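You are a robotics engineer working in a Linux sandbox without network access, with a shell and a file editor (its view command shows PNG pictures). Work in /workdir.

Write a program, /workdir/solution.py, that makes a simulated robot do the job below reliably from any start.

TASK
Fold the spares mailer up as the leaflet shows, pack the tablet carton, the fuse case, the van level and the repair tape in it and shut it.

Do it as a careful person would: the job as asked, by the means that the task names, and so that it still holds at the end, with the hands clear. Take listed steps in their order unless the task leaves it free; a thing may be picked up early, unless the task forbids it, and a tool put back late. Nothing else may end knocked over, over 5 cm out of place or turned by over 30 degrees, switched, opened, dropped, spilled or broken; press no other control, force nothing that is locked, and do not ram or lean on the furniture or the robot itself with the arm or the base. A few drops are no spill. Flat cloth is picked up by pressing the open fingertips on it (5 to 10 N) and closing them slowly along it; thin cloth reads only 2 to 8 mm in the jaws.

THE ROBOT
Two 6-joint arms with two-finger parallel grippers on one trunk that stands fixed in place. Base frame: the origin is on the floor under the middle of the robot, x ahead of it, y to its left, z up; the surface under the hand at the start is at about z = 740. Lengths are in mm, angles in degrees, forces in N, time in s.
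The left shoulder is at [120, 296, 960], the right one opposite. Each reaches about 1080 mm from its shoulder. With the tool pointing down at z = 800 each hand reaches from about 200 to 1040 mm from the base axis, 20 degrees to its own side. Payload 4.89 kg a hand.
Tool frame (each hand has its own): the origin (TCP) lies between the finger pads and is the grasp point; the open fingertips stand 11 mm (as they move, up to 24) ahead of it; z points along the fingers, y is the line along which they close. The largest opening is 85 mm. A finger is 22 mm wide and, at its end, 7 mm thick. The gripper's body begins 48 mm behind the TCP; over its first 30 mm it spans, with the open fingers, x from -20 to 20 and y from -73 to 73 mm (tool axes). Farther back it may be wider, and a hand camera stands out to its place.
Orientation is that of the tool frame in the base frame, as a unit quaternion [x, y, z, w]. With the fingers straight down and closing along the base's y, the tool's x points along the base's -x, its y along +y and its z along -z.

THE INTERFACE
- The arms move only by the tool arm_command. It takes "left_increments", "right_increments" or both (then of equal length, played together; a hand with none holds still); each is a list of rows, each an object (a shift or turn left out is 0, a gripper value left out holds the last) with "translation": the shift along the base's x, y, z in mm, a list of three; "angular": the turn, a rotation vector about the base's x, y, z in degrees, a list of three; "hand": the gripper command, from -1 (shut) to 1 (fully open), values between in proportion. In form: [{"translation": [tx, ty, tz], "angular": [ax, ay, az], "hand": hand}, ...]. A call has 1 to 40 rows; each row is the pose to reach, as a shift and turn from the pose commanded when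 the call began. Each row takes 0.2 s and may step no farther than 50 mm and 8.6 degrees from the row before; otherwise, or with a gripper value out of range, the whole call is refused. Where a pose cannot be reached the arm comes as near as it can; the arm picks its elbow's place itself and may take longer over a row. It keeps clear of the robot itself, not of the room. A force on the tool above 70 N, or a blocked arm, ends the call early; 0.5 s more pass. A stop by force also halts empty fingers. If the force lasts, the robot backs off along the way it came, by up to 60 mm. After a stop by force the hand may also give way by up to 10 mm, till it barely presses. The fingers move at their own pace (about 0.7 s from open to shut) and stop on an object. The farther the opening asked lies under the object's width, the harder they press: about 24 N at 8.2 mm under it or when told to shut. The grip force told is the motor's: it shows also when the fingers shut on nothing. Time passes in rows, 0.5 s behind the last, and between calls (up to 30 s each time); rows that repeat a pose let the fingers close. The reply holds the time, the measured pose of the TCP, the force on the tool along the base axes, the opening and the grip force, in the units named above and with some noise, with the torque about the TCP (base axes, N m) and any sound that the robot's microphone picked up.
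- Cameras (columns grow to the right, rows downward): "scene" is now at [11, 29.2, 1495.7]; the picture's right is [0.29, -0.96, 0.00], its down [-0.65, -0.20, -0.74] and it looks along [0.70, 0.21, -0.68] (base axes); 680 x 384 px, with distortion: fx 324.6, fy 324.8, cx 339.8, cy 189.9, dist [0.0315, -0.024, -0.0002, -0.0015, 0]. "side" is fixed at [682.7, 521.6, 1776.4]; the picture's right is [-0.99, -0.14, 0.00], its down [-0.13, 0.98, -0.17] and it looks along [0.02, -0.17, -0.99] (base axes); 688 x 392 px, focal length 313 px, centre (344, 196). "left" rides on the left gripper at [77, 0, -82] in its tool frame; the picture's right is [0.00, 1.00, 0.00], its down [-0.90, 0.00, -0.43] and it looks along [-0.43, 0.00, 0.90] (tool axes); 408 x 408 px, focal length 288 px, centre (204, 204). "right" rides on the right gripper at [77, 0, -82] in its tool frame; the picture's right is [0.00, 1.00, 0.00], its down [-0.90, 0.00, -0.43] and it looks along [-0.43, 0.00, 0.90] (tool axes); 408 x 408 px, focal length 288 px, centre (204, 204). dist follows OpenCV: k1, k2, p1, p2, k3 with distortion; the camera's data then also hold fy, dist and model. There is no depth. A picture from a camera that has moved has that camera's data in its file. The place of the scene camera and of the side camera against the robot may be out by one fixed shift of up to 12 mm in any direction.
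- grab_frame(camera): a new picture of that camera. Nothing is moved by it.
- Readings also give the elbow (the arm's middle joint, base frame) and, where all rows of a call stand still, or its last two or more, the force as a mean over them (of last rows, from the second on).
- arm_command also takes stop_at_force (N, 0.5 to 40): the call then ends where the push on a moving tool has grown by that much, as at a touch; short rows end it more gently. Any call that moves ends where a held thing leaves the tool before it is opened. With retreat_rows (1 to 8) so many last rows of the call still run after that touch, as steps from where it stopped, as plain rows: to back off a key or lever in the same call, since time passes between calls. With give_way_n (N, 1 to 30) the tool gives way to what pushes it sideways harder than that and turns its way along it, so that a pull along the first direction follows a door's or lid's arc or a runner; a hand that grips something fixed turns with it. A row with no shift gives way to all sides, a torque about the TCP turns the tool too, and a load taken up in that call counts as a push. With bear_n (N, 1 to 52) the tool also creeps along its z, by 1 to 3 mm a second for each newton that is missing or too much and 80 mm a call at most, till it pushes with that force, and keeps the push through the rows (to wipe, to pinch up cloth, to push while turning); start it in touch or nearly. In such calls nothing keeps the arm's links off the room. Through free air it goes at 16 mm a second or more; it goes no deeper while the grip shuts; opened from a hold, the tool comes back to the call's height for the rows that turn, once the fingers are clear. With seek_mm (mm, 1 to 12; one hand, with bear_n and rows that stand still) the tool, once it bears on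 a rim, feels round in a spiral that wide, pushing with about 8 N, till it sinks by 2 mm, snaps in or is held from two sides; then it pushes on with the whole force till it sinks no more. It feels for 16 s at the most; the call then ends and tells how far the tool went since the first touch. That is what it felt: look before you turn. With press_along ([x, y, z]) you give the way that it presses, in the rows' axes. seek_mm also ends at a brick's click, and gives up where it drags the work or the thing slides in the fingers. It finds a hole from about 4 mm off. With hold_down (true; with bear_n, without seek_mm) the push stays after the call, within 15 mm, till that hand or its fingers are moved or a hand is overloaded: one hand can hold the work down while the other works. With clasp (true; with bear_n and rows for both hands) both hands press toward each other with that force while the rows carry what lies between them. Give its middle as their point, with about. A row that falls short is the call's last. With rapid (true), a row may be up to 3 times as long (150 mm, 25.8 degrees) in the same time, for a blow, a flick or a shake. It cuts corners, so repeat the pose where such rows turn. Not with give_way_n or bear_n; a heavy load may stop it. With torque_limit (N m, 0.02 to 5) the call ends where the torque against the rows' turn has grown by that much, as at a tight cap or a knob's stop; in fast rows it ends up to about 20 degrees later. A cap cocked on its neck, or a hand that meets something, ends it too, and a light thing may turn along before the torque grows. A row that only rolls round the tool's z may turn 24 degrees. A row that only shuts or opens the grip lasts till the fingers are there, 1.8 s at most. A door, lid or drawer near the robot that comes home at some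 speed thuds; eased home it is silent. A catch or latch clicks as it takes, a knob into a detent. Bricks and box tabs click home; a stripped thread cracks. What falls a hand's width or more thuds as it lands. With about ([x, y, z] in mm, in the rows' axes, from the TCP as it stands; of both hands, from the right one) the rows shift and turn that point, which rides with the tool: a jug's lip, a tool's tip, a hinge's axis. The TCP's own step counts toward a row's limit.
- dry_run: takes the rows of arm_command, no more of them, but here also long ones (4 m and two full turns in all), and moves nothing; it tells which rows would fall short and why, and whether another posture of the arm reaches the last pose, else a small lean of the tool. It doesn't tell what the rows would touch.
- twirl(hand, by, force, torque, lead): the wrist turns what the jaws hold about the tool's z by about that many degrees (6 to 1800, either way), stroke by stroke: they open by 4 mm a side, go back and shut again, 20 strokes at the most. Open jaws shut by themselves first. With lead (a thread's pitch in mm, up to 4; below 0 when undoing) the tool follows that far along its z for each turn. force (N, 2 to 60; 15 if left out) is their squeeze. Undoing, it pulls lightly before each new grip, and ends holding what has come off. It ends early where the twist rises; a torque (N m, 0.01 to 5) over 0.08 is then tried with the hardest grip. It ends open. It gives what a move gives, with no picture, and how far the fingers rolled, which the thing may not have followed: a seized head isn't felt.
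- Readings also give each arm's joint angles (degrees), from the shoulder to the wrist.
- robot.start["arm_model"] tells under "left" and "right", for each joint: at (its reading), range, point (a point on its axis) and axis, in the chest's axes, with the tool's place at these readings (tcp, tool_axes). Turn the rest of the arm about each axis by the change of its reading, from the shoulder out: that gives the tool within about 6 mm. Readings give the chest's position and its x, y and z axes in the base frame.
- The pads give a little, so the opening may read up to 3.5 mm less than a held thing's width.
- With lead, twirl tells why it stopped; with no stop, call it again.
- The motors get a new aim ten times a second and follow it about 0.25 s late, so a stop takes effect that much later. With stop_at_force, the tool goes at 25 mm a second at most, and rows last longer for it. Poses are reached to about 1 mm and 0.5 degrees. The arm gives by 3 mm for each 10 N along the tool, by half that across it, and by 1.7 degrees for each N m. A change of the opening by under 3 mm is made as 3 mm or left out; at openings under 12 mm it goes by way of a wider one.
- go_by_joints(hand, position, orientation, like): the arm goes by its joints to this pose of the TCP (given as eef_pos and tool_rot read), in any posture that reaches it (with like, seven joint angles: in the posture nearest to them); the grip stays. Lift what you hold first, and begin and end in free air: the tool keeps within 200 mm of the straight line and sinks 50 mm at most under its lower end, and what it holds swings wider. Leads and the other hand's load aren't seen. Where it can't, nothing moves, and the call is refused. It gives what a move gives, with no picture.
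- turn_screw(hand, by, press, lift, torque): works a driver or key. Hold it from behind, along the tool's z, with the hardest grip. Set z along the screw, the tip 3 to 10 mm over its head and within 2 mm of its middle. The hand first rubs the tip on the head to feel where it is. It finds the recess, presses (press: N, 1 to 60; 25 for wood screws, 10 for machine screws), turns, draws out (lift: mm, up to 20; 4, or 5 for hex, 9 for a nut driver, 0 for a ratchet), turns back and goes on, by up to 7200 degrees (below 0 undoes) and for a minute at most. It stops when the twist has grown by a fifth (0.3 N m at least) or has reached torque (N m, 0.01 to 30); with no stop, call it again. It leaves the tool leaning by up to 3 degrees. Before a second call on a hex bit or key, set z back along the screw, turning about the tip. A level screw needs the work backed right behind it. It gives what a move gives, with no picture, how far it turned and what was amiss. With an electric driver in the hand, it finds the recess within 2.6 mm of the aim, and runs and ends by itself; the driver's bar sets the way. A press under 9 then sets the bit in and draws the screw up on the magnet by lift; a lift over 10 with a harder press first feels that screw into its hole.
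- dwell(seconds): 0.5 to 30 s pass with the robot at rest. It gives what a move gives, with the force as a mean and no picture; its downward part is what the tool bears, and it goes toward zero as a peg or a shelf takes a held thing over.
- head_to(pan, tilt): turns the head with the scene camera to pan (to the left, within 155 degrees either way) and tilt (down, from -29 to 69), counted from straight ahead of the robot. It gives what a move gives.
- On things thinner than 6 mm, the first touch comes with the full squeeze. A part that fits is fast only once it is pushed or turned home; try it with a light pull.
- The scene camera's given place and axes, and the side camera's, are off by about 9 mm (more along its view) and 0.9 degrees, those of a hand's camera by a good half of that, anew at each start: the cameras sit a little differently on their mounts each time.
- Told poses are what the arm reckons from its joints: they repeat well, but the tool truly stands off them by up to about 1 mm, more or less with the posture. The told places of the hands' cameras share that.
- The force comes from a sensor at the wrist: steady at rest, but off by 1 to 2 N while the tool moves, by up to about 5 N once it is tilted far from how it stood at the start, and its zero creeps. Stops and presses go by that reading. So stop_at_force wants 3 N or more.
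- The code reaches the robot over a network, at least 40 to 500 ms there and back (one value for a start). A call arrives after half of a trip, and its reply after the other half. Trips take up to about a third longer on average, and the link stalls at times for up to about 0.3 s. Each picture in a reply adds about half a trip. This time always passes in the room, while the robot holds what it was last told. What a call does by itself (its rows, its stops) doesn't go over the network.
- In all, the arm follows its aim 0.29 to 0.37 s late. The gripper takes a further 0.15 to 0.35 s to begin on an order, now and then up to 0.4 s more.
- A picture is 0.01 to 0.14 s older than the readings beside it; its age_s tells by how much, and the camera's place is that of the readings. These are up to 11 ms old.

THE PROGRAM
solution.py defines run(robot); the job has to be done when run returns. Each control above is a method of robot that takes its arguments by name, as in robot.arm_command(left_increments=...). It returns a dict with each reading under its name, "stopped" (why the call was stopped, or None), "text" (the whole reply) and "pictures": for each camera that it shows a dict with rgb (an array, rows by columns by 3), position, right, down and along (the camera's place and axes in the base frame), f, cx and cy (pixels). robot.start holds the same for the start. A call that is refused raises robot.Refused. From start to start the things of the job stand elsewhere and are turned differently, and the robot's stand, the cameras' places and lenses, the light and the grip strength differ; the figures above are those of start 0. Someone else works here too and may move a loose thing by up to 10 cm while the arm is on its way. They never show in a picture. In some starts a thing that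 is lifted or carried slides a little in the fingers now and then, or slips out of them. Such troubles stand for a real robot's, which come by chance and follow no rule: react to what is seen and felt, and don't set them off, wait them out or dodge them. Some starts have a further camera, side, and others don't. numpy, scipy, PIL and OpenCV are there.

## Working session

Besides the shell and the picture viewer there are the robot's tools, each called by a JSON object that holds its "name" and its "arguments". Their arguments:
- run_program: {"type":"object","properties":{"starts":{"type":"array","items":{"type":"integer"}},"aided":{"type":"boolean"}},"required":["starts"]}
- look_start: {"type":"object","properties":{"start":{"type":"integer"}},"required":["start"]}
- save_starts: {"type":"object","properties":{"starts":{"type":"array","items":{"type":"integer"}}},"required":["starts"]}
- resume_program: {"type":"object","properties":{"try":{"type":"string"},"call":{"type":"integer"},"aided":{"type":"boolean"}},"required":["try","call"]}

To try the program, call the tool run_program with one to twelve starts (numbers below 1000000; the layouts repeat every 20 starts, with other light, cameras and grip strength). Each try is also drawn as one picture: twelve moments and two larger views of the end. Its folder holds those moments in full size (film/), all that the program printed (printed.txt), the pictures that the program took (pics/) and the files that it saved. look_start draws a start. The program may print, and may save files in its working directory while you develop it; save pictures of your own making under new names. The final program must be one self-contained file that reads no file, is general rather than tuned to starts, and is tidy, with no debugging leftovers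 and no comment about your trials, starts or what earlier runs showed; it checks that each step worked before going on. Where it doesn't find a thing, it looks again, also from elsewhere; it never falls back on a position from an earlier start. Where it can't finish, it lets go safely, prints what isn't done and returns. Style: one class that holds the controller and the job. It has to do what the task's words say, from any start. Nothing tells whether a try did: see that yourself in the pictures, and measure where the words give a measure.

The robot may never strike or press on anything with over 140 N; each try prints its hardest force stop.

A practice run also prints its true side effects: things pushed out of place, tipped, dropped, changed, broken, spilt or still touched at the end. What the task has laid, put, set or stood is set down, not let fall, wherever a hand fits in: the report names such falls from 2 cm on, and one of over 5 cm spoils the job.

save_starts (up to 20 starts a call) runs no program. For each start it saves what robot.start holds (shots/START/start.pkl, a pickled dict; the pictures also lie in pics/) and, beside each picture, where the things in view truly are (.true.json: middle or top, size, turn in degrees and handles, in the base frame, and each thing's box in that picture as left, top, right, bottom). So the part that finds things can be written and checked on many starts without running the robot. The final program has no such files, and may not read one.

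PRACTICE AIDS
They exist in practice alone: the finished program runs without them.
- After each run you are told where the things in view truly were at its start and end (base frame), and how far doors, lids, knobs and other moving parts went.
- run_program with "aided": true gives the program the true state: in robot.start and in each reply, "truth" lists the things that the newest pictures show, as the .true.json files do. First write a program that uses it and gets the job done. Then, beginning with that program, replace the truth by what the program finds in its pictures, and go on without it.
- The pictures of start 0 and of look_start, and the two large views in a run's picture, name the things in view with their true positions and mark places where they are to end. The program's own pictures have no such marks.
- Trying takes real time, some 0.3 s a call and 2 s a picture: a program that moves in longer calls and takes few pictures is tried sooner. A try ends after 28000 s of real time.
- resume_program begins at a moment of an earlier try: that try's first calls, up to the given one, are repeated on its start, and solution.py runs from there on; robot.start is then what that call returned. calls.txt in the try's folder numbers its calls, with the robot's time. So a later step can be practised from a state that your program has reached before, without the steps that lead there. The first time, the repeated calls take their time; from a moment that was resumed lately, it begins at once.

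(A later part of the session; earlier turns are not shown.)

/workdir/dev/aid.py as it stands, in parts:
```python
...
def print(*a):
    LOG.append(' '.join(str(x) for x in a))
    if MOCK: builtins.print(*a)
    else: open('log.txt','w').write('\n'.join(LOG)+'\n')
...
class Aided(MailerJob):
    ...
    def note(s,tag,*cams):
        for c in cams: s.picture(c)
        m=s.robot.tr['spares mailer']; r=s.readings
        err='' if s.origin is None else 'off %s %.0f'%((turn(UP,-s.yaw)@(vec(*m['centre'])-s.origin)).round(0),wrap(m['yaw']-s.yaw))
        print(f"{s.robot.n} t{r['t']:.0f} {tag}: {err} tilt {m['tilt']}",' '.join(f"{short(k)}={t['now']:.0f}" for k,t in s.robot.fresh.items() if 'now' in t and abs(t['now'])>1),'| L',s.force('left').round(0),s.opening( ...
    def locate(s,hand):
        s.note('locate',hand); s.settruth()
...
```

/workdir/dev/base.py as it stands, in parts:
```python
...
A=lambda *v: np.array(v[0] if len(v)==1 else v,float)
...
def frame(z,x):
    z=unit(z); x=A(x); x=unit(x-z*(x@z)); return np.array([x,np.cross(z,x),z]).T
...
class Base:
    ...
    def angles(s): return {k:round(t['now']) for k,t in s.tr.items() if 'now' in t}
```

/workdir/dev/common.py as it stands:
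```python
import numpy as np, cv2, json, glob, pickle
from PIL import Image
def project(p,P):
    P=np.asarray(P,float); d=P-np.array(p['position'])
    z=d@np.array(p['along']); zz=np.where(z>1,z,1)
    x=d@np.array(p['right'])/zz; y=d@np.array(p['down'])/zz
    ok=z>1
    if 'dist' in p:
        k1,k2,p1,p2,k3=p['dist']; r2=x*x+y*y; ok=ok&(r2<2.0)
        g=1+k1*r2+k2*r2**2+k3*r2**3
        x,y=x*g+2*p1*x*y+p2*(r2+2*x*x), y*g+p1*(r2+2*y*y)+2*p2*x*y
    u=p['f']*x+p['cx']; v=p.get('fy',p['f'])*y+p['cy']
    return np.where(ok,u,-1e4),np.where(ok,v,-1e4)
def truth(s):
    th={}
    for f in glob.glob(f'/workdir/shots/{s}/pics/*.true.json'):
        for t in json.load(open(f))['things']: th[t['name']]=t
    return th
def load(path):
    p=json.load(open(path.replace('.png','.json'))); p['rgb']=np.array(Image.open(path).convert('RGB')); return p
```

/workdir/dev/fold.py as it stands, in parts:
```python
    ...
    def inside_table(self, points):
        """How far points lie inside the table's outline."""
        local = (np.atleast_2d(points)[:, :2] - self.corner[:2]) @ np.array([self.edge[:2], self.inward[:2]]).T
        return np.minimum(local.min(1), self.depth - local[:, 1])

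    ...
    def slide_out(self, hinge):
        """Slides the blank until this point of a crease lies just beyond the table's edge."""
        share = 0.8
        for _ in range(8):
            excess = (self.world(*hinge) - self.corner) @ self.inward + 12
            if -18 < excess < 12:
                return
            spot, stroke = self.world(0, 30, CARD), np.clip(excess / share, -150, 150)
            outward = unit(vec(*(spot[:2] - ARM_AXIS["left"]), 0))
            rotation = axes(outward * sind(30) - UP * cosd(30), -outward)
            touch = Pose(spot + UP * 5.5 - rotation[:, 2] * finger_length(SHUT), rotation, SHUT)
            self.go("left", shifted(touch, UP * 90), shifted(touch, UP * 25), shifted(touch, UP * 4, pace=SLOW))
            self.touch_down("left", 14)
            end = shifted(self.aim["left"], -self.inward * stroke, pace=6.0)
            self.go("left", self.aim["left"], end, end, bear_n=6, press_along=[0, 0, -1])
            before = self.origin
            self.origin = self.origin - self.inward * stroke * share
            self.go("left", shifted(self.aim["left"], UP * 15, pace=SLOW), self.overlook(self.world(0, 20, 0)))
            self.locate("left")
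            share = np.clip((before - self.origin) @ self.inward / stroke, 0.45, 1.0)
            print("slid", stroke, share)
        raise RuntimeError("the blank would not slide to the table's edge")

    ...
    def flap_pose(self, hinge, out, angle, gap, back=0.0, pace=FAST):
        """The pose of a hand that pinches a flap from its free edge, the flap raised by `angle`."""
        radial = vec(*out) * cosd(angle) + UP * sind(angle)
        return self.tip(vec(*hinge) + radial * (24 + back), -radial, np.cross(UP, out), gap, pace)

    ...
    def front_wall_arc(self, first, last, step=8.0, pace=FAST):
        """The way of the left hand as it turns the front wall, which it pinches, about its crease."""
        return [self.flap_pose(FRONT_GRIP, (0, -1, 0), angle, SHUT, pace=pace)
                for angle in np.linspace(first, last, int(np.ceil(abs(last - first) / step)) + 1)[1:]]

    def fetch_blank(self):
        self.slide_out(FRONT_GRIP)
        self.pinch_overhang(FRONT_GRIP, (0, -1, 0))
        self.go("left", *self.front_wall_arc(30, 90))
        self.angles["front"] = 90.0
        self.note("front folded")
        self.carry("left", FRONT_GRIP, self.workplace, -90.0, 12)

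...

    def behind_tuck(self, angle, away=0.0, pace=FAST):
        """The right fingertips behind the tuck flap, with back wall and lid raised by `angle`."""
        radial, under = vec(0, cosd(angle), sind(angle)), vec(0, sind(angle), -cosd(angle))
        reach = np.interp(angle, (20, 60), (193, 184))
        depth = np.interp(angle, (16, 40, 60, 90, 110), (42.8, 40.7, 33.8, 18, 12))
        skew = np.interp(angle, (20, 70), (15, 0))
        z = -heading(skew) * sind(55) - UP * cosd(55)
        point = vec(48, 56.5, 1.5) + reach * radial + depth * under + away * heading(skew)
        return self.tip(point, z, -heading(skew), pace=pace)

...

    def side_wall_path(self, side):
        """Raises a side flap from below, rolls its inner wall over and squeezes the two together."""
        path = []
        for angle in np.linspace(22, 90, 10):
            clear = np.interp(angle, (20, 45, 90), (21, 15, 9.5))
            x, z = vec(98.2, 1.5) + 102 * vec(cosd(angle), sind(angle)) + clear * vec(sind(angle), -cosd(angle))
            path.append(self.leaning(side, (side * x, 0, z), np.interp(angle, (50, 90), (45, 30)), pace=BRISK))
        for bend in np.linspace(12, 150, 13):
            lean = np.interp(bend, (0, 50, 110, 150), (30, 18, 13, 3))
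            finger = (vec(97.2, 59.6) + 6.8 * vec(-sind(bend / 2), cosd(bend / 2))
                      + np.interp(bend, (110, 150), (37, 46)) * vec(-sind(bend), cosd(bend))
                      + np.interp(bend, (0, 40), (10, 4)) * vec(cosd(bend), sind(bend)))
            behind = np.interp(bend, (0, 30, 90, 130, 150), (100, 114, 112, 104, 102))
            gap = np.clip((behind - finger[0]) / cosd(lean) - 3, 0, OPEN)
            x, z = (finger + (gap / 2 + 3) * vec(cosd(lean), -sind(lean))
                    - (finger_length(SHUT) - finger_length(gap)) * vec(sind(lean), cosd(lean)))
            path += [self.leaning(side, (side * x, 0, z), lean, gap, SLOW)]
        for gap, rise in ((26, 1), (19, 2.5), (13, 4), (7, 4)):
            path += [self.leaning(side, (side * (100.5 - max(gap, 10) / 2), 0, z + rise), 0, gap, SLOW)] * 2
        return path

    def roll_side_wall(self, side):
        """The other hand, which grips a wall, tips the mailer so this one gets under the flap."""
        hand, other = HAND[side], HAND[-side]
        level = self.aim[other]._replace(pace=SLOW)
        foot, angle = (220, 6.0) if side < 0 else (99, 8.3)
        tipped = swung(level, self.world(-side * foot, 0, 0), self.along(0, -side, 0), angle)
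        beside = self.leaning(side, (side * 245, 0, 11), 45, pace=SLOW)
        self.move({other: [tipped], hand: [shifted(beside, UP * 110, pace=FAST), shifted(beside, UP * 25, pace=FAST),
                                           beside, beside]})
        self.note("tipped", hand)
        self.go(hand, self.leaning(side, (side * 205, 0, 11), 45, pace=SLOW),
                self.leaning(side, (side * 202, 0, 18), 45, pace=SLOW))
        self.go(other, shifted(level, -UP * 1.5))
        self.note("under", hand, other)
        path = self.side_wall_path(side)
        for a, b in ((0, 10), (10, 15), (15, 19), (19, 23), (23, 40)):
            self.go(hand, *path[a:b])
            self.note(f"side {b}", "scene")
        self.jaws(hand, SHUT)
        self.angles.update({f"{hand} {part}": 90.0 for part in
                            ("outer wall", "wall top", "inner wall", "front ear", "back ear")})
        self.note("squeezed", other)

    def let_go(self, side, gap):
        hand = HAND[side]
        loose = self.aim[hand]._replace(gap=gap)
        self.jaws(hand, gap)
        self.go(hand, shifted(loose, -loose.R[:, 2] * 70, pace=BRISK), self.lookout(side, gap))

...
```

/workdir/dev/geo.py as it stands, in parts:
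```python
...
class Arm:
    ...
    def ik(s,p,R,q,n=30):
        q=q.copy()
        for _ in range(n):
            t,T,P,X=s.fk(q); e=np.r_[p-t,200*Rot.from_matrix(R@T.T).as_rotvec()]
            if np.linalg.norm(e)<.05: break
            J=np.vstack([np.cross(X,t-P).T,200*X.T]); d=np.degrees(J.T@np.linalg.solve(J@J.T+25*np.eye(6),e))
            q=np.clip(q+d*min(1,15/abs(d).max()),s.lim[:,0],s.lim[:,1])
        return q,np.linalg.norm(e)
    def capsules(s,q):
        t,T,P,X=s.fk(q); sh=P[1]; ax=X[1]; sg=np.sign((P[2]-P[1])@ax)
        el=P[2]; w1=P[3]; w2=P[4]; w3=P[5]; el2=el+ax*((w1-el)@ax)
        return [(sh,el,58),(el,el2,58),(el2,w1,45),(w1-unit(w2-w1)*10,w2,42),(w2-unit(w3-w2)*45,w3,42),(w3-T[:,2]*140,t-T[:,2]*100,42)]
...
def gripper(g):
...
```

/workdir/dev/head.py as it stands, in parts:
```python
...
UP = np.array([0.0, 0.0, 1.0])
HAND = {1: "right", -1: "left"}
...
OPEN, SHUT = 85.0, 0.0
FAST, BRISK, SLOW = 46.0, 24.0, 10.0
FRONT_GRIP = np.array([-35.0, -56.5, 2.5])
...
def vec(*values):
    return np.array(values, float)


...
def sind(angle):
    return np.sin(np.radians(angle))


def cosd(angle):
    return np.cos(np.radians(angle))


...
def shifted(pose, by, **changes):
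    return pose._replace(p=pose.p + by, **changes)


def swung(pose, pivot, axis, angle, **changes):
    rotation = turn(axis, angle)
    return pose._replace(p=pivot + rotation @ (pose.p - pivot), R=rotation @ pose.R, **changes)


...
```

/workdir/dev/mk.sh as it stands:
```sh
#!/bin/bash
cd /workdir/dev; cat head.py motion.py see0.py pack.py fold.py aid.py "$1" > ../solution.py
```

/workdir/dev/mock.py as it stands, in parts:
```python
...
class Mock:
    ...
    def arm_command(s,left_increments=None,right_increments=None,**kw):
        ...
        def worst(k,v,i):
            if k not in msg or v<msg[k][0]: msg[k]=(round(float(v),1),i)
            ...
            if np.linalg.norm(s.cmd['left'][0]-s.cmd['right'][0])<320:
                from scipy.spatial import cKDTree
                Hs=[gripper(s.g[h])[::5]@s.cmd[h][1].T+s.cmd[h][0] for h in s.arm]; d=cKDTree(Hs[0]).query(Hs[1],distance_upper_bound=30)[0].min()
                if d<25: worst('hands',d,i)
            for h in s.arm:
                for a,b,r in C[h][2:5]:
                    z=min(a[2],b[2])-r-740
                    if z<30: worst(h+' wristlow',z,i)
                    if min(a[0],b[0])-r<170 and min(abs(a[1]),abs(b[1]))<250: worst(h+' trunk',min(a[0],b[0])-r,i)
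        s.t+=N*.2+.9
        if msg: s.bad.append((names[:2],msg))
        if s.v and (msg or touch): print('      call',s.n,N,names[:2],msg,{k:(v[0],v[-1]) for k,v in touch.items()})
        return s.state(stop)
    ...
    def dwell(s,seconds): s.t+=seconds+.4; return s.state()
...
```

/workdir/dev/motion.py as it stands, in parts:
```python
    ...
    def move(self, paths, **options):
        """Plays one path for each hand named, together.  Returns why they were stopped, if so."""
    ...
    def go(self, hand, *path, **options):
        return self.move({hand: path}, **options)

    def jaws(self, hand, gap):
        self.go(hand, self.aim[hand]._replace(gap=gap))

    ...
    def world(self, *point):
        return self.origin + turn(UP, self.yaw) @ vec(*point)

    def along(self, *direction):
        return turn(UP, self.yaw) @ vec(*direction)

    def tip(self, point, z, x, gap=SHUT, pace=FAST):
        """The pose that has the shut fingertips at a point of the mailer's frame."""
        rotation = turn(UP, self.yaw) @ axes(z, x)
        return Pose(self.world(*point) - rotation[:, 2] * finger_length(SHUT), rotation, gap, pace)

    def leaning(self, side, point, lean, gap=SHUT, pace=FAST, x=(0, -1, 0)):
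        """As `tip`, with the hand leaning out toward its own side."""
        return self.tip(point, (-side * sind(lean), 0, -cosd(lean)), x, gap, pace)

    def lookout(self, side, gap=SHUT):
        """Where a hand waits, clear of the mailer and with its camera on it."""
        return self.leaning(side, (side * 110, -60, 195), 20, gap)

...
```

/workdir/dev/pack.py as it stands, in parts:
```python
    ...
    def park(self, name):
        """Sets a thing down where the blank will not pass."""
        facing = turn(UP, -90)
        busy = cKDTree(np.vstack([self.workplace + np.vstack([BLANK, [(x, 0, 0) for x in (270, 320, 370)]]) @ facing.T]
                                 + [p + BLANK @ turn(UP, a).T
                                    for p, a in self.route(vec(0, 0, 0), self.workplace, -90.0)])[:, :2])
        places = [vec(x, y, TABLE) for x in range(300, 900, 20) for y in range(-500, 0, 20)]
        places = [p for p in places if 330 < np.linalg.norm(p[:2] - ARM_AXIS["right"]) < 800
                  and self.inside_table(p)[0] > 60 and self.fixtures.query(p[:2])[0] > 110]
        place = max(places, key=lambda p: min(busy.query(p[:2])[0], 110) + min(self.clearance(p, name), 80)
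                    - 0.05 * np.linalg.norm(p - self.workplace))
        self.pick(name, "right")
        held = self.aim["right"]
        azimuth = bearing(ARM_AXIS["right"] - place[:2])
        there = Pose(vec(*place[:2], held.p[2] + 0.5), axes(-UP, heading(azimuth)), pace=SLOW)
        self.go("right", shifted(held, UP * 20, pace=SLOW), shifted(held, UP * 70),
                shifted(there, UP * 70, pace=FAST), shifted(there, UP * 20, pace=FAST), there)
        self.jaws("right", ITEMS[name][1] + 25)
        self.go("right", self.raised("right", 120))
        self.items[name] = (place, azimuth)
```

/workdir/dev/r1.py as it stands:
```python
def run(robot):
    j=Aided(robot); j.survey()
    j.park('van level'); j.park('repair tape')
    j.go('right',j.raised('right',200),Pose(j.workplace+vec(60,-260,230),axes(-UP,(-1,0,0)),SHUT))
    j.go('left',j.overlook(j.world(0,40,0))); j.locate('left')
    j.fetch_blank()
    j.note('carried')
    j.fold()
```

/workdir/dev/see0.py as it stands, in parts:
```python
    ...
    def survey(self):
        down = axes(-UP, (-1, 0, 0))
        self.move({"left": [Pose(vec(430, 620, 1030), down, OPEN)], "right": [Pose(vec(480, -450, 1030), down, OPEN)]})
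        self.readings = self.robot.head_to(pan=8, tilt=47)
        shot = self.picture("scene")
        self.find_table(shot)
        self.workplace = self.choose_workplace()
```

```bash
cd /workdir/dev; python3 - <<'E'
import pickle,json,numpy as np
from geo import *
from common import truth
st=pickle.load(open('/workdir/shots/4/start.pkl','rb')); a=Arm('right',st); print(st['right_eef_pos'])
S=json.load(open('../runs/015_start4/shots.json'))
R=frame((0,0,-1),(-1,0,0))
for p in [(490,-380,1032),(480,-450,1030),(401,-442,765),(401,-442,885),(782,-340,765),(782,-340,885)]:
    q,e=a.ik(A(p),R,a.q0,200); print(p,q,[(c[0].round(),c[1].round()) for c in a.capsules(q)[:4]])
for n in range(20):
    T=truth(n); print(n,[(k,t['centre'],t.get('size'),t.get('yaw')) for k,t in T.items() if 'mailer' not in k and k not in('tablet carton','fuse case','van level','repair tape')])
E
```

```text
[544.9, -131.4, 1003.3]
(490, -380, 1032) [-12.8  -9.1 114.7 105.6  90.  -12.8] [(array([  90., -285.,  960.]), array([  -4., -398., 1380.])), (array([  -4., -398., 1380.]), array([  -4., -398., 1380.])), (array([  -4., -398., 1380.]), array([ 364., -482., 1274.])), (array([ 362., -491., 1274.]), array([ 392., -358., 1274.]))]
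(480, -450, 1030) [-22.6 -10.6 116.3 105.6  90.  -22.6] [(array([ 113., -293.,  960.]), array([ -10., -383., 1378.])), (array([ -10., -383., 1378.]), array([ -10., -383., 1378.])), (array([ -10., -383., 1378.]), array([ 339., -529., 1272.])), (array([ 335., -538., 1272.]), array([ 388., -411., 1272.]))]
(401, -442, 765) [-26.8  11.4 149.2 160.6  90.  -26.8] [(array([ 122., -297.,  960.]), array([ 138., -451., 1377.])), (array([ 138., -451., 1377.]), array([ 138., -451., 1377.])), (array([ 138., -451., 1377.]), array([ 254., -510., 1007.])), (array([ 250., -519., 1007.]), array([ 312., -397., 1007.]))]
(401, -442, 885) [-26.8 -12.1 141.4 129.4  90.  -26.8] [(array([ 122., -297.,  960.]), array([ -16., -374., 1376.])), (array([ -16., -374., 1376.]), array([ -16., -374., 1376.])), (array([ -16., -374., 1376.]), array([ 254., -510., 1127.])), (array([ 250., -519., 1127.]), array([ 312., -397., 1127.]))]
(782, -340, 765) [ -4.3  46.5  82.3 128.8  90.   -4.3] [(array([  70., -282.,  960.]), array([ 368., -436., 1253.])), (array([ 368., -436., 1253.]), array([ 368., -436., 1253.])), (array([ 368., -436., 1253.]), array([ 673., -459., 1007.])), (array([ 672., -469., 1007.]), array([ 682., -332., 1007.]))]
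(782, -340, 885) [ -4.3  37.8  77.8 115.5  90.   -4.3] [(array([  70., -282.,  960.]), array([ 320., -433., 1296.])), (array([ 320., -433., 1296.]), array([ 320., -433., 1296.])), (array([ 320., -433., 1296.]), array([ 673., -459., 1127.])), (array([ 672., -469., 1127.]), array([ 682., -332., 1127.]))]
0 []
1 []
2 []
3 []
4 [('leaflet', [740.0, -310.0, 873.0], [420.0, 193.0, 265.0], -178.0)]
5 []
6 []
7 []
8 []
9 [('leaflet', [881.0, -301.0, 873.0], [420.0, 193.0, 265.0], -178.0)]
10 []
11 []
12 []
13 []
14 []
15 []
16 []
17 []
18 []
19 []
```

```bash
cd /workdir; python3 - <<'E'
from PIL import Image
a=[Image.open(f) for f in ('runs/014_start4/pics/003_scene.png','shots/4/pics/000_scene.png','runs/014_start17/pics/003_scene.png','runs/014_start0/pics/003_scene.png')]
M=Image.new('RGB',(1360,768))
for i,x in enumerate(a): M.paste(x,(i%2*680,i//2*384))
M.save('/tmp/m.png')
E
```

```text
(no output)
```

View /tmp/m.png

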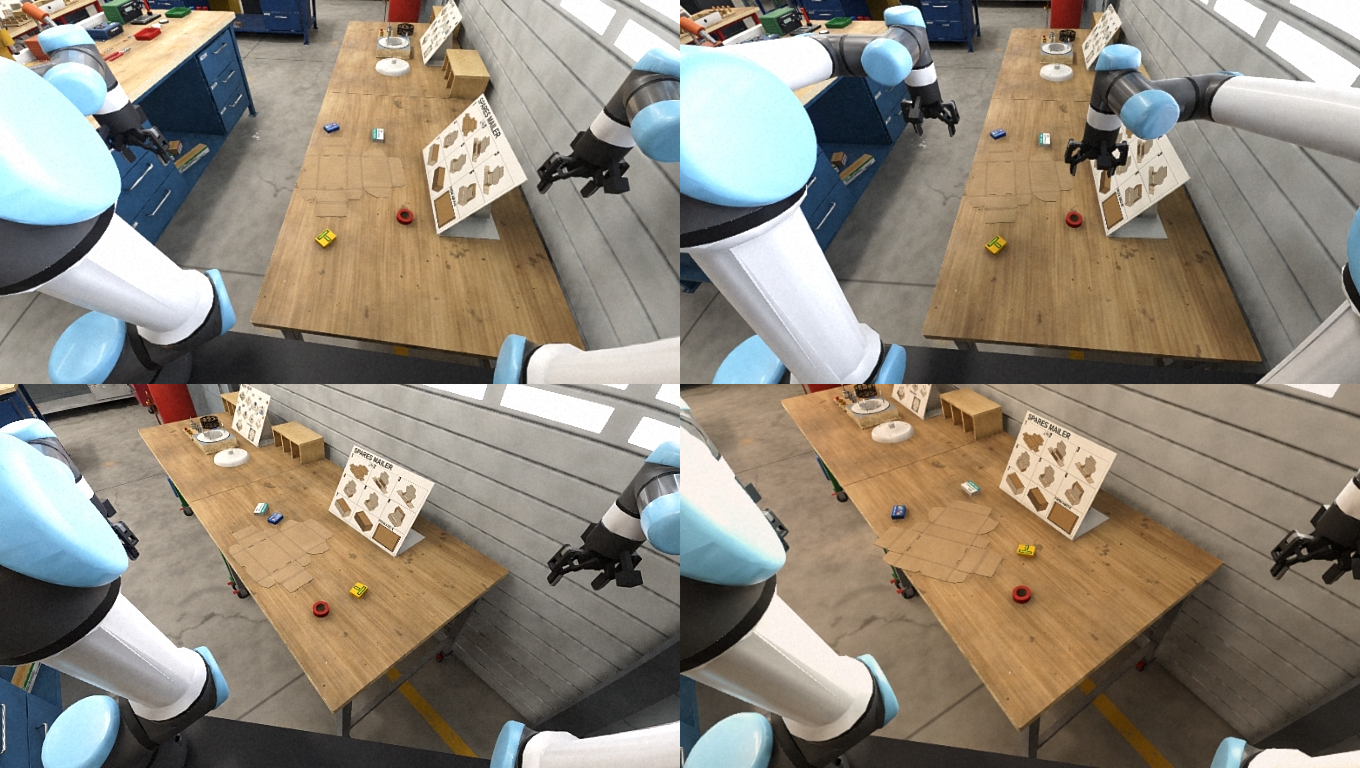

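```bash
cd /workdir/dev; python3 - <<'E'
s=open('fold.py').read()
s=s.replace("share = 0.8\n","share = 0.54\n")
s=s.replace('''            print("slid", stroke, share)\n''','')
s=s.replace('self.go("left", *self.front_wall_arc(30, 90))','self.go("left", *self.front_wall_arc(30, 90, step=4.0))')
a=s.index('    def behind_tuck'); b=s.index('    def side_wall_path')
s=s[:a]+'''    def wait(self, seconds):
        self.readings = self.robot.dwell(seconds=seconds)

    def crease_front_wall(self):
        """Holds the front wall far past square for a while, so that it will stay standing."""
        self.go("left", self.flap_pose(FRONT_GRIP, (0, -1, 0), 90, SHUT, pace=SLOW), *self.front_wall_arc(90, 141, 6.0))
        self.wait(16)
        self.note("front creased", "scene")
        self.go("left", *self.front_wall_arc(141, 90, 3.0))

    def fold_ear(self, side, end):
        """Sweeps a front (`end` -1) or back (+1) ear well past square, so that it stays in."""
        def at(angle):
            reach = np.interp(angle, (40, 100, 150), (35, 31, 35))
            x = 95 + reach * cosd(angle) + 6.5 * sind(angle)
            y = 56.5 - reach * sind(angle) + 12.5 * cosd(angle)
            return self.leaning(side, (side * x, end * y, 15), 45, pace=BRISK)

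        hand = HAND[side]
        start = self.leaning(side, (side * 130, end * 84, 15), 45, pace=BRISK)
        outside = shifted(start, self.along(side * 38, 0, 14), pace=FAST)
        sweep = [at(angle) for angle in np.linspace(0, 162, 19)]
        self.go(hand, self.leaning(side, (side * 175, 0, 110), 40), self.leaning(side, (side * 170, end * 50, 60), 45),
                outside, start, *sweep)
        self.wait(4)
        self.note("ear held", "scene")
        self.go(hand, self.leaning(side, (side * 66, 0, 15), 45, pace=BRISK),
                self.leaning(side, (side * 66, 0, 75), 40, pace=BRISK), self.lookout(side))
        self.angles[f"{hand} {'back' if end > 0 else 'front'} ear"] = 84.0
        self.note("ear", hand, "scene")

    def pinch_front_wall(self):
        def at(height, gap, pace=FAST):
            return self.leaning(1, (20 + 0.47 * (height - 22), -57.5, height), 25, gap, pace, x=(1, 0, 0))

        self.go("right", at(120, 44.0), at(70, 44.0), at(22, 44.0, SLOW))
        self.jaws("right", SHUT)
        self.angles["front"] = 90.0

    def back_wall_pose(self, angle, gap, back=0.0, pace=BRISK):
        """The left hand pinching the end of the back wall, across its ear."""
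        radial = vec(0, cosd(angle), sind(angle))
        z = vec(sind(70), 0, 0) - radial * cosd(70)
        return self.tip(vec(-76, 56.5, 1.5) + 26 * radial - z * back, z, radial, gap, pace)

    def tipped(self, pose, side, angle, foot=220.0):
        """Where a pose gets to when the mailer is tipped so that this side rises."""
        return swung(pose, self.world(-side * foot, 0, 0), self.along(0, -side, 0), angle)

    def raise_back_wall(self):
        """The right hand tips the blank by its front wall; the left takes the back wall up."""
        def lifted(pose, tip, sag):
            return self.tipped(swung(pose, self.world(0, -56.5, 1.5), self.along(-1, 0, 0), sag), -1, tip)

        level = self.aim["right"]._replace(pace=SLOW)
        beside = lifted(self.back_wall_pose(0, 44.0, back=95, pace=FAST), 15, 4)
        self.move({"right": [self.tipped(level, -1, 15)],
                   "left": [self.leaning(-1, (-200, 20, 200), 45, x=(0, 1, 1)), shifted(beside, UP * 40), beside]})
        self.note("tipped", "left", "scene")
        self.go("left", lifted(self.back_wall_pose(0, 44.0), 15, 4))
        self.jaws("left", SHUT)
        self.note("back pinched", "left", "scene")
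        self.go("left", *[lifted(self.back_wall_pose(angle, SHUT), 15, 4 - angle / 22.5) for angle in np.linspace(4, 90, 22)])
        self.note("back up", "left", "scene")
        tips = np.linspace(13.5, 0, 10)
        self.move({"right": [self.tipped(level._replace(pace=FAST), -1, tip) for tip in tips],
                   "left": [lifted(self.back_wall_pose(90, SHUT), tip, 0) for tip in tips]})
        self.angles["back"] = 90.0
        self.note("back set", "left", "scene")

'''+s[b:]
s=s.replace('''        foot, angle = (220, 6.0) if side < 0 else (99, 8.3)
        tipped = swung(level, self.world(-side * foot, 0, 0), self.along(0, -side, 0), angle)
''','''        tipped = self.tipped(level, side, 6.5) if side > 0 else self.tipped(level, side, 8.3, foot=99.0)
''')
a=s.index('    def let_go')
s=s[:a]+'''    def let_go(self, side, gap, back=70.0):
        hand = HAND[side]
        self.jaws(hand, gap)
        clear = shifted(self.aim[hand], -self.aim[hand].R[:, 2] * back, pace=BRISK)
        self.go(hand, clear, shifted(clear, self.along(0, -60, 60) * (back > 70), pace=FAST), self.lookout(side, gap))

    def fold(self):
        self.crease_front_wall()
        self.go("right", self.lookout(1))
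        self.locate("right")
        self.fold_ear(1, -1)
        self.let_go(-1, 36.0)
        self.locate("left")
        self.pinch_front_wall()
        self.fold_ear(-1, -1)
        self.raise_back_wall()
        self.let_go(1, 36.0)
        self.locate("right")
        self.fold_ear(1, 1)
        self.roll_side_wall(1)
        self.let_go(-1, 30.0, back=90.0)
        self.locate("left")
        self.fold_ear(-1, 1)
        self.roll_side_wall(-1)
        self.let_go(1, 36.0)
        self.let_go(-1, 36.0)
        self.locate("right")
        self.locate("left")
'''
open('fold.py','w').write(s)
s=open('see0.py').read()
s=s.replace("vec(480, -450, 1030)","vec(420, -330, 1060)")
open('see0.py','w').write(s)
s=open('pack.py').read()
s=s.replace("and self.inside_table(p)[0] > 60 and","and (p - self.corner) @ self.inward < self.depth - 190\n                  and self.inside_table(p)[0] > 60 and")
open('pack.py','w').write(s)
m=open('mock.py').read()
m=m.replace("""                    if min(a[0],b[0])-r<170 and min(abs(a[1]),abs(b[1]))<250: worst(h+' trunk',min(a[0],b[0])-r,i)
""","""                    if min(a[0],b[0])-r<80 and min(abs(a[1]),abs(b[1]))<250: worst(h+' trunk',min(a[0],b[0])-r,i)
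                j=s.job
                if j is not None and hasattr(j,'fixtures'):
                    if not hasattr(s,'leaf'):
                        F=j.fixtures.data[:-1]-j.corner[:2]; u=F@j.edge[:2]; v=F@j.inward[:2]; k=(u<1100)&(v>300); v0=np.percentile(v[k],1); u0=u[k&(v<v0+30)].min()
                        a_,b_=np.meshgrid(np.linspace(0,420,43),np.linspace(0,1,34)); 
                        from scipy.spatial import cKDTree as K
                        s.leaf=K(j.corner+(u0+a_.reshape(-1,1))*j.edge+(v0+193*b_.reshape(-1,1))*j.inward+A(0,0,265)*b_.reshape(-1,1))
                        if s.v: print('   leaflet foot',round(u0),round(v0))
                    P=np.vstack([np.c_[a+(b-a)*np.linspace(0,1,10)[:,None],np.full(10,r+8)] for a,b,r in C[h][2:]]+[np.c_[gripper(s.g[h])[::7]@s.cmd[h][1].T+s.cmd[h][0],np.zeros(len(gripper(s.g[h])[::7]))]])
                    d=(s.leaf.query(P[:,:3],distance_upper_bound=120)[0]-P[:,3]).min()
                    if d<20: worst(h+' leaflet',d,i)
                    d=(j.depth-(P[:,:3]-j.corner)@j.inward-P[:,3]).min()
                    if d<20: worst(h+' wall',d,i)
""")
open('mock.py','w').write(m)
E
./mk.sh r1.py; python3 mock.py 2 4 2>&1 | cut -c1-250; python3 mock.py 1 17 9 2>&1 | cut -c1-250
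```

```text
== start 4
table [206.6 270.9 740. ] 0.5 824.0 work [460.  20. 740.]
   leaflet foot 678 389
      call 2 12 ['pick:319', 'park:338'] {'right trunk': (65.0, 7)} {}
      call 17 2 ['touch_down:207', 'slide_out:412'] {'left table': (0.1, 1)} {'l:base': (0, 1)}
   STOP 21 stopped in row 2: touch
      call 18 26 ['slide_out:414', 'fetch_blank:444'] {'left table': (0.1, 25)} {'l:base': (0, 16), 'l:front': (13, 25)}
      call 21 1 ['pinch_overhang:436', 'fetch_blank:445'] {} {'l:front': (0, 0)}
      call 23 27 ['carry:398', 'fetch_blank:449'] {} {'l:front': (24, 26)}
      call 24 11 ['crease_front_wall:458', 'fold:573'] {} {'l:front': (0, 6)}
      call 25 17 ['crease_front_wall:461', 'fold:573'] {} {'l:front': (6, 16)}
      call 27 28 ['fold_ear:475', 'fold:576'] {'hands': (22.1, 27)} {'r:feR': (9, 27), 'r:front': (27, 27)}
      call 28 9 ['fold_ear:479', 'fold:576'] {'hands': (14.9, 5)} {}
      call 30 16 ['let_go:570', 'fold:577'] {'left trunk': (71.9, 5)} {}
      call 32 1 ['pinch_front_wall:489', 'fold:579'] {} {'r:front': (0, 0)}
      call 33 28 ['fold_ear:475', 'fold:580'] {} {'l:feL': (9, 27), 'l:front': (27, 27)}
      call 35 25 ['raise_back_wall:509', 'fold:581'] {} {'r:front': (0, 4)}
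      call 39 10 ['raise_back_wall:518', 'fold:581'] {} {'r:front': (0, 9)}
      call 42 28 ['fold_ear:475', 'fold:584'] {} {'r:beR': (9, 27), 'r:wingR': (15, 27), 'r:back': (27, 27), 'r:lid': (27, 27)}
      call 43 9 ['fold_ear:479', 'fold:584'] {} {'r:feR': (1, 2)}
      call 44 10 ['roll_side_wall:550', 'fold:585'] {'right wall': (-10.7, 4)} {'l:back': (0, 9), 'l:beL': (0, 9), 'l:lid': (1, 9)}
      call 45 5 ['roll_side_wall:553', 'fold:585'] {'right wall': (-3.8, 0)} {'r:inR': (2, 3)}
      call 46 2 ['roll_side_wall:555', 'fold:585'] {'right wall': (18.7, 0)} {'l:back': (0, 1), 'l:beL': (0, 1)}
      call 47 10 ['roll_side_wall:559', 'fold:585'] {'right wall': (19.8, 0)} {}
      call 50 4 ['roll_side_wall:559', 'fold:585'] {} {'r:feR': (1, 3), 'r:beR': (1, 3)}
      call 51 8 ['roll_side_wall:559', 'fold:585'] {} {'r:feR': (0, 7), 'r:beR': (0, 7)}
      call 52 1 ['roll_side_wall:561', 'fold:585'] {} {'r:feR': (0, 0), 'r:beR': (0, 0)}
      call 55 28 ['fold_ear:475', 'fold:588'] {} {'l:beL': (9, 27), 'l:wingL': (15, 27), 'l:back': (27, 27), 'l:lid': (27, 27)}
      call 56 9 ['fold_ear:479', 'fold:588'] {} {'l:feL': (1, 2)}
      call 57 10 ['roll_side_wall:550', 'fold:589'] {} {'r:feR': (0, 9), 'r:beR': (0, 9), 'r:outR': (0, 9), 'r:topR': (0, 9), 'r:inR': (0, 9)}
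      call 58 5 ['roll_side_wall:553', 'fold:589'] {} {'l:inL': (2, 3)}
      call 59 3 ['roll_side_wall:555', 'fold:589'] {} {'r:feR': (0, 2), 'r:beR': (0, 2), 'r:outR': (0, 2), 'r:topR': (0, 2), 'r:inR': (0, 2)}
      call 63 4 ['roll_side_wall:559', 'fold:589'] {} {'l:feL': (1, 3), 'l:beL': (1, 3)}
      call 64 8 ['roll_side_wall:559', 'fold:589'] {} {'l:feL': (0, 7), 'l:beL': (0, 7)}
      call 65 1 ['roll_side_wall:561', 'fold:589'] {} {'l:feL': (0, 0), 'l:beL': (0, 0)}
calls 69 t 230
== start 17
table [220.4  56.6 740. ] 45.0 816.0 work [510.  20. 740.]
   leaflet foot 517 464
      call 17 2 ['touch_down:207', 'slide_out:412'] {'left table': (0.1, 1)} {}
   STOP 21 stopped in row 2: touch
      call 18 27 ['slide_out:414', 'fetch_blank:444'] {'left table': (0.1, 26)} {}
      call 21 2 ['touch_down:207', 'slide_out:412'] {'left table': (-0.0, 1)} {}
   STOP 25 stopped in row 2: touch
      call 22 8 ['slide_out:414', 'fetch_blank:444'] {'left table': (-0.0, 7)} {}
      call 31 28 ['fold_ear:475', 'fold:576'] {'hands': (22.2, 27)} {}
      call 32 9 ['fold_ear:479', 'fold:576'] {'hands': (15.2, 5)} {}
calls 73 t 237
== start 9
table [193.5 287.3 740. ] -0.5 836.0 work [520.   0. 740.]
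   leaflet foot 643 461
      call 5 17 ['park:342'] {'right trunk': (59.6, 12)} {}
      call 7 3 ['park:345'] {'right trunk': (40.5, 2)} {}
      call 8 5 ['pick:319', 'park:338'] {'right trunk': (19.7, 0)} {}
      call 17 2 ['touch_down:207', 'slide_out:412'] {'left table': (0.0, 1)} {}
   STOP 21 stopped in row 2: touch
      call 18 27 ['slide_out:414', 'fetch_blank:444'] {'left table': (0.0, 0)} {}
      call 21 2 ['touch_down:207', 'slide_out:412'] {'left table': (-0.0, 1)} {}
   STOP 25 stopped in row 2: touch
      call 22 16 ['slide_out:414', 'fetch_blank:444'] {'left table': (-0.0, 15)} {}
      call 24 17 ['pinch_overhang:435', 'fetch_blank:445'] {'left IK': (-482.2, 7), 'left jump': (-112.1, 7), 'left limit1': (0.0, 7), 'left wristlow': (-163.9, 7)} {}
      call 25 1 ['pinch_overhang:436', 'fetch_blank:445'] {'left IK': (-474.8, 0), 'left limit1': (0.0, 0), 'left wristlow': (-158.5, 0)} {}
      call 26 15 ['fetch_blank:446'] {'left IK': (-692.0, 11), 'left limit1': (0.0, 0), 'left wristlow': (-164.3, 9), 'left jump': (-151.6, 10), 'left limit3': (0.0, 10)} {}
      call 27 27 ['carry:398', 'fetch_blank:449'] {'left IK': (-669.8, 1), 'left limit3': (0.0, 0), 'left limit2': (0.0, 6), 'left trunk': (44.0, 26)} {}
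      call 28 11 ['crease_front_wall:458', 'fold:573'] {'left IK': (-779.7, 9), 'left limit2': (0.0, 0), 'left trunk': (-25.7, 9), 'left jump': (-90.7, 10), 'left limit3': (0.0, 4)} {}
      call 29 17 ['crease_front_wall:461', 'fold:573'] {'left jump': (-90.2, 0)} {}
      call 31 28 ['fold_ear:475', 'fold:576'] {'hands': (22.1, 27)} {}
      call 32 9 ['fold_ear:479', 'fold:576'] {'hands': (15.0, 5)} {}
      call 48 10 ['roll_side_wall:550', 'fold:585'] {'right wall': (-32.4, 9)} {}
      call 49 5 ['roll_side_wall:553', 'fold:585'] {'right wall': (-25.1, 0)} {}
      call 50 2 ['roll_side_wall:555', 'fold:585'] {'right wall': (-1.0, 0)} {}
      call 51 10 ['roll_side_wall:559', 'fold:585'] {'right wall': (0.1, 0)} {}
calls 73 t 238
```

```bash
cd /workdir/dev; python3 - <<'E'
import pickle,numpy as np
from common import truth
T=pickle.load(open('tables.pkl','rb'))
print(type(T), (T[0] if not isinstance(T,dict) else list(T.items())[0]))
for n in range(20):
    t=truth(n); m=t['spares mailer']; print(n,m['centre'][:2],m['yaw'],' | '.join(f"{k[:4]} {t[k]['centre'][0]:.0f},{t[k]['centre'][1]:.0f} {t[k]['yaw']:.0f}" for k in ('tablet carton','fuse case','van level','repair tape') if k in t))
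E
```

```text
<class 'dict'> (0, (np.float64(45.0), array([240.1795821 ,  53.74011537]), np.float64(852.0)))
0 [752.0, 404.0] -103.0 tabl 1110,373 -134 | fuse 925,605 14 | van  775,108 84 | repa 590,99 19
1 [755.0, 407.0] -130.0 tabl 1003,648 34 | fuse 1089,455 41 | van  657,154 85 | repa 651,17 -153
2 [722.0, 390.0] -141.0 tabl 1099,363 -91 | fuse 1061,462 27 | van  583,65 17 | repa 775,46 -178
3 [722.0, 257.0] -96.0 tabl 1092,431 -130 | fuse 918,428 -116 | van  601,60 -62 | repa 793,46 62
4 [779.0, 151.0] -173.0 tabl 1025,-16 1 | fuse 1059,198 129 | van  467,126 -37 | repa 583,-121 -21
5 [722.0, 353.0] -156.0 tabl 1018,423 132 | fuse 1097,458 133 | van  542,133 -18 | repa 844,-36 134
6 [793.0, 153.0] -172.0 tabl 1019,-23 -120 | fuse 1080,147 -123 | van  421,-6 -75 | repa 610,-25 78
7 [748.0, 360.0] -116.0 tabl 1058,505 104 | fuse 946,470 47 | van  572,169 68 | repa 718,73 24
8 [798.0, 337.0] -142.0 tabl 1061,354 -23 | fuse 1060,580 15 | van  687,-17 -139 | repa 698,125 -50
9 [775.0, 133.0] 156.0 tabl 1004,180 -24 | fuse 1061,-79 -175 | van  503,43 131 | repa 486,-49 37
10 [780.0, 334.0] -106.0 tabl 1077,454 84 | fuse 995,547 28 | van  706,51 -101 | repa 844,96 54
11 [743.0, 390.0] -107.0 tabl 960,550 116 | fuse 1102,439 -43 | van  673,100 -49 | repa 510,144 -160
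12 [795.0, 247.0] -140.0 tabl 1072,454 25 | fuse 1083,255 1 | van  727,-150 -89 | repa 923,-89 7
13 [715.0, 395.0] -129.0 tabl 1043,483 106 | fuse 1078,326 37 | van  488,84 152 | repa 719,77 112
14 [834.0, 398.0] 124.0 tabl 951,621 -82 | fuse 1100,469 57 | van  649,77 -46 | repa 755,73 -153
15 [741.0, 383.0] -131.0 tabl 1112,329 -57 | fuse 1079,444 111 | van  540,170 -157 | repa 679,101 10
16 [801.0, 374.0] -124.0 tabl 1091,482 138 | fuse 1001,438 145 | van  554,102 16 | repa 698,98 -28
17 [769.0, 400.0] -130.0 tabl 1057,529 -178 | fuse 998,443 -21 | van  627,31 151 | repa 529,146 33
18 [741.0, 289.0] -162.0 tabl 1091,542 160 | fuse 975,464 -152 | van  549,110 58 | repa 659,-9 -1
19 [714.0, 356.0] -106.0 tabl 1063,534 -140 | fuse 1020,415 -99 | van  682,41 -113 | repa 790,48 -45
```

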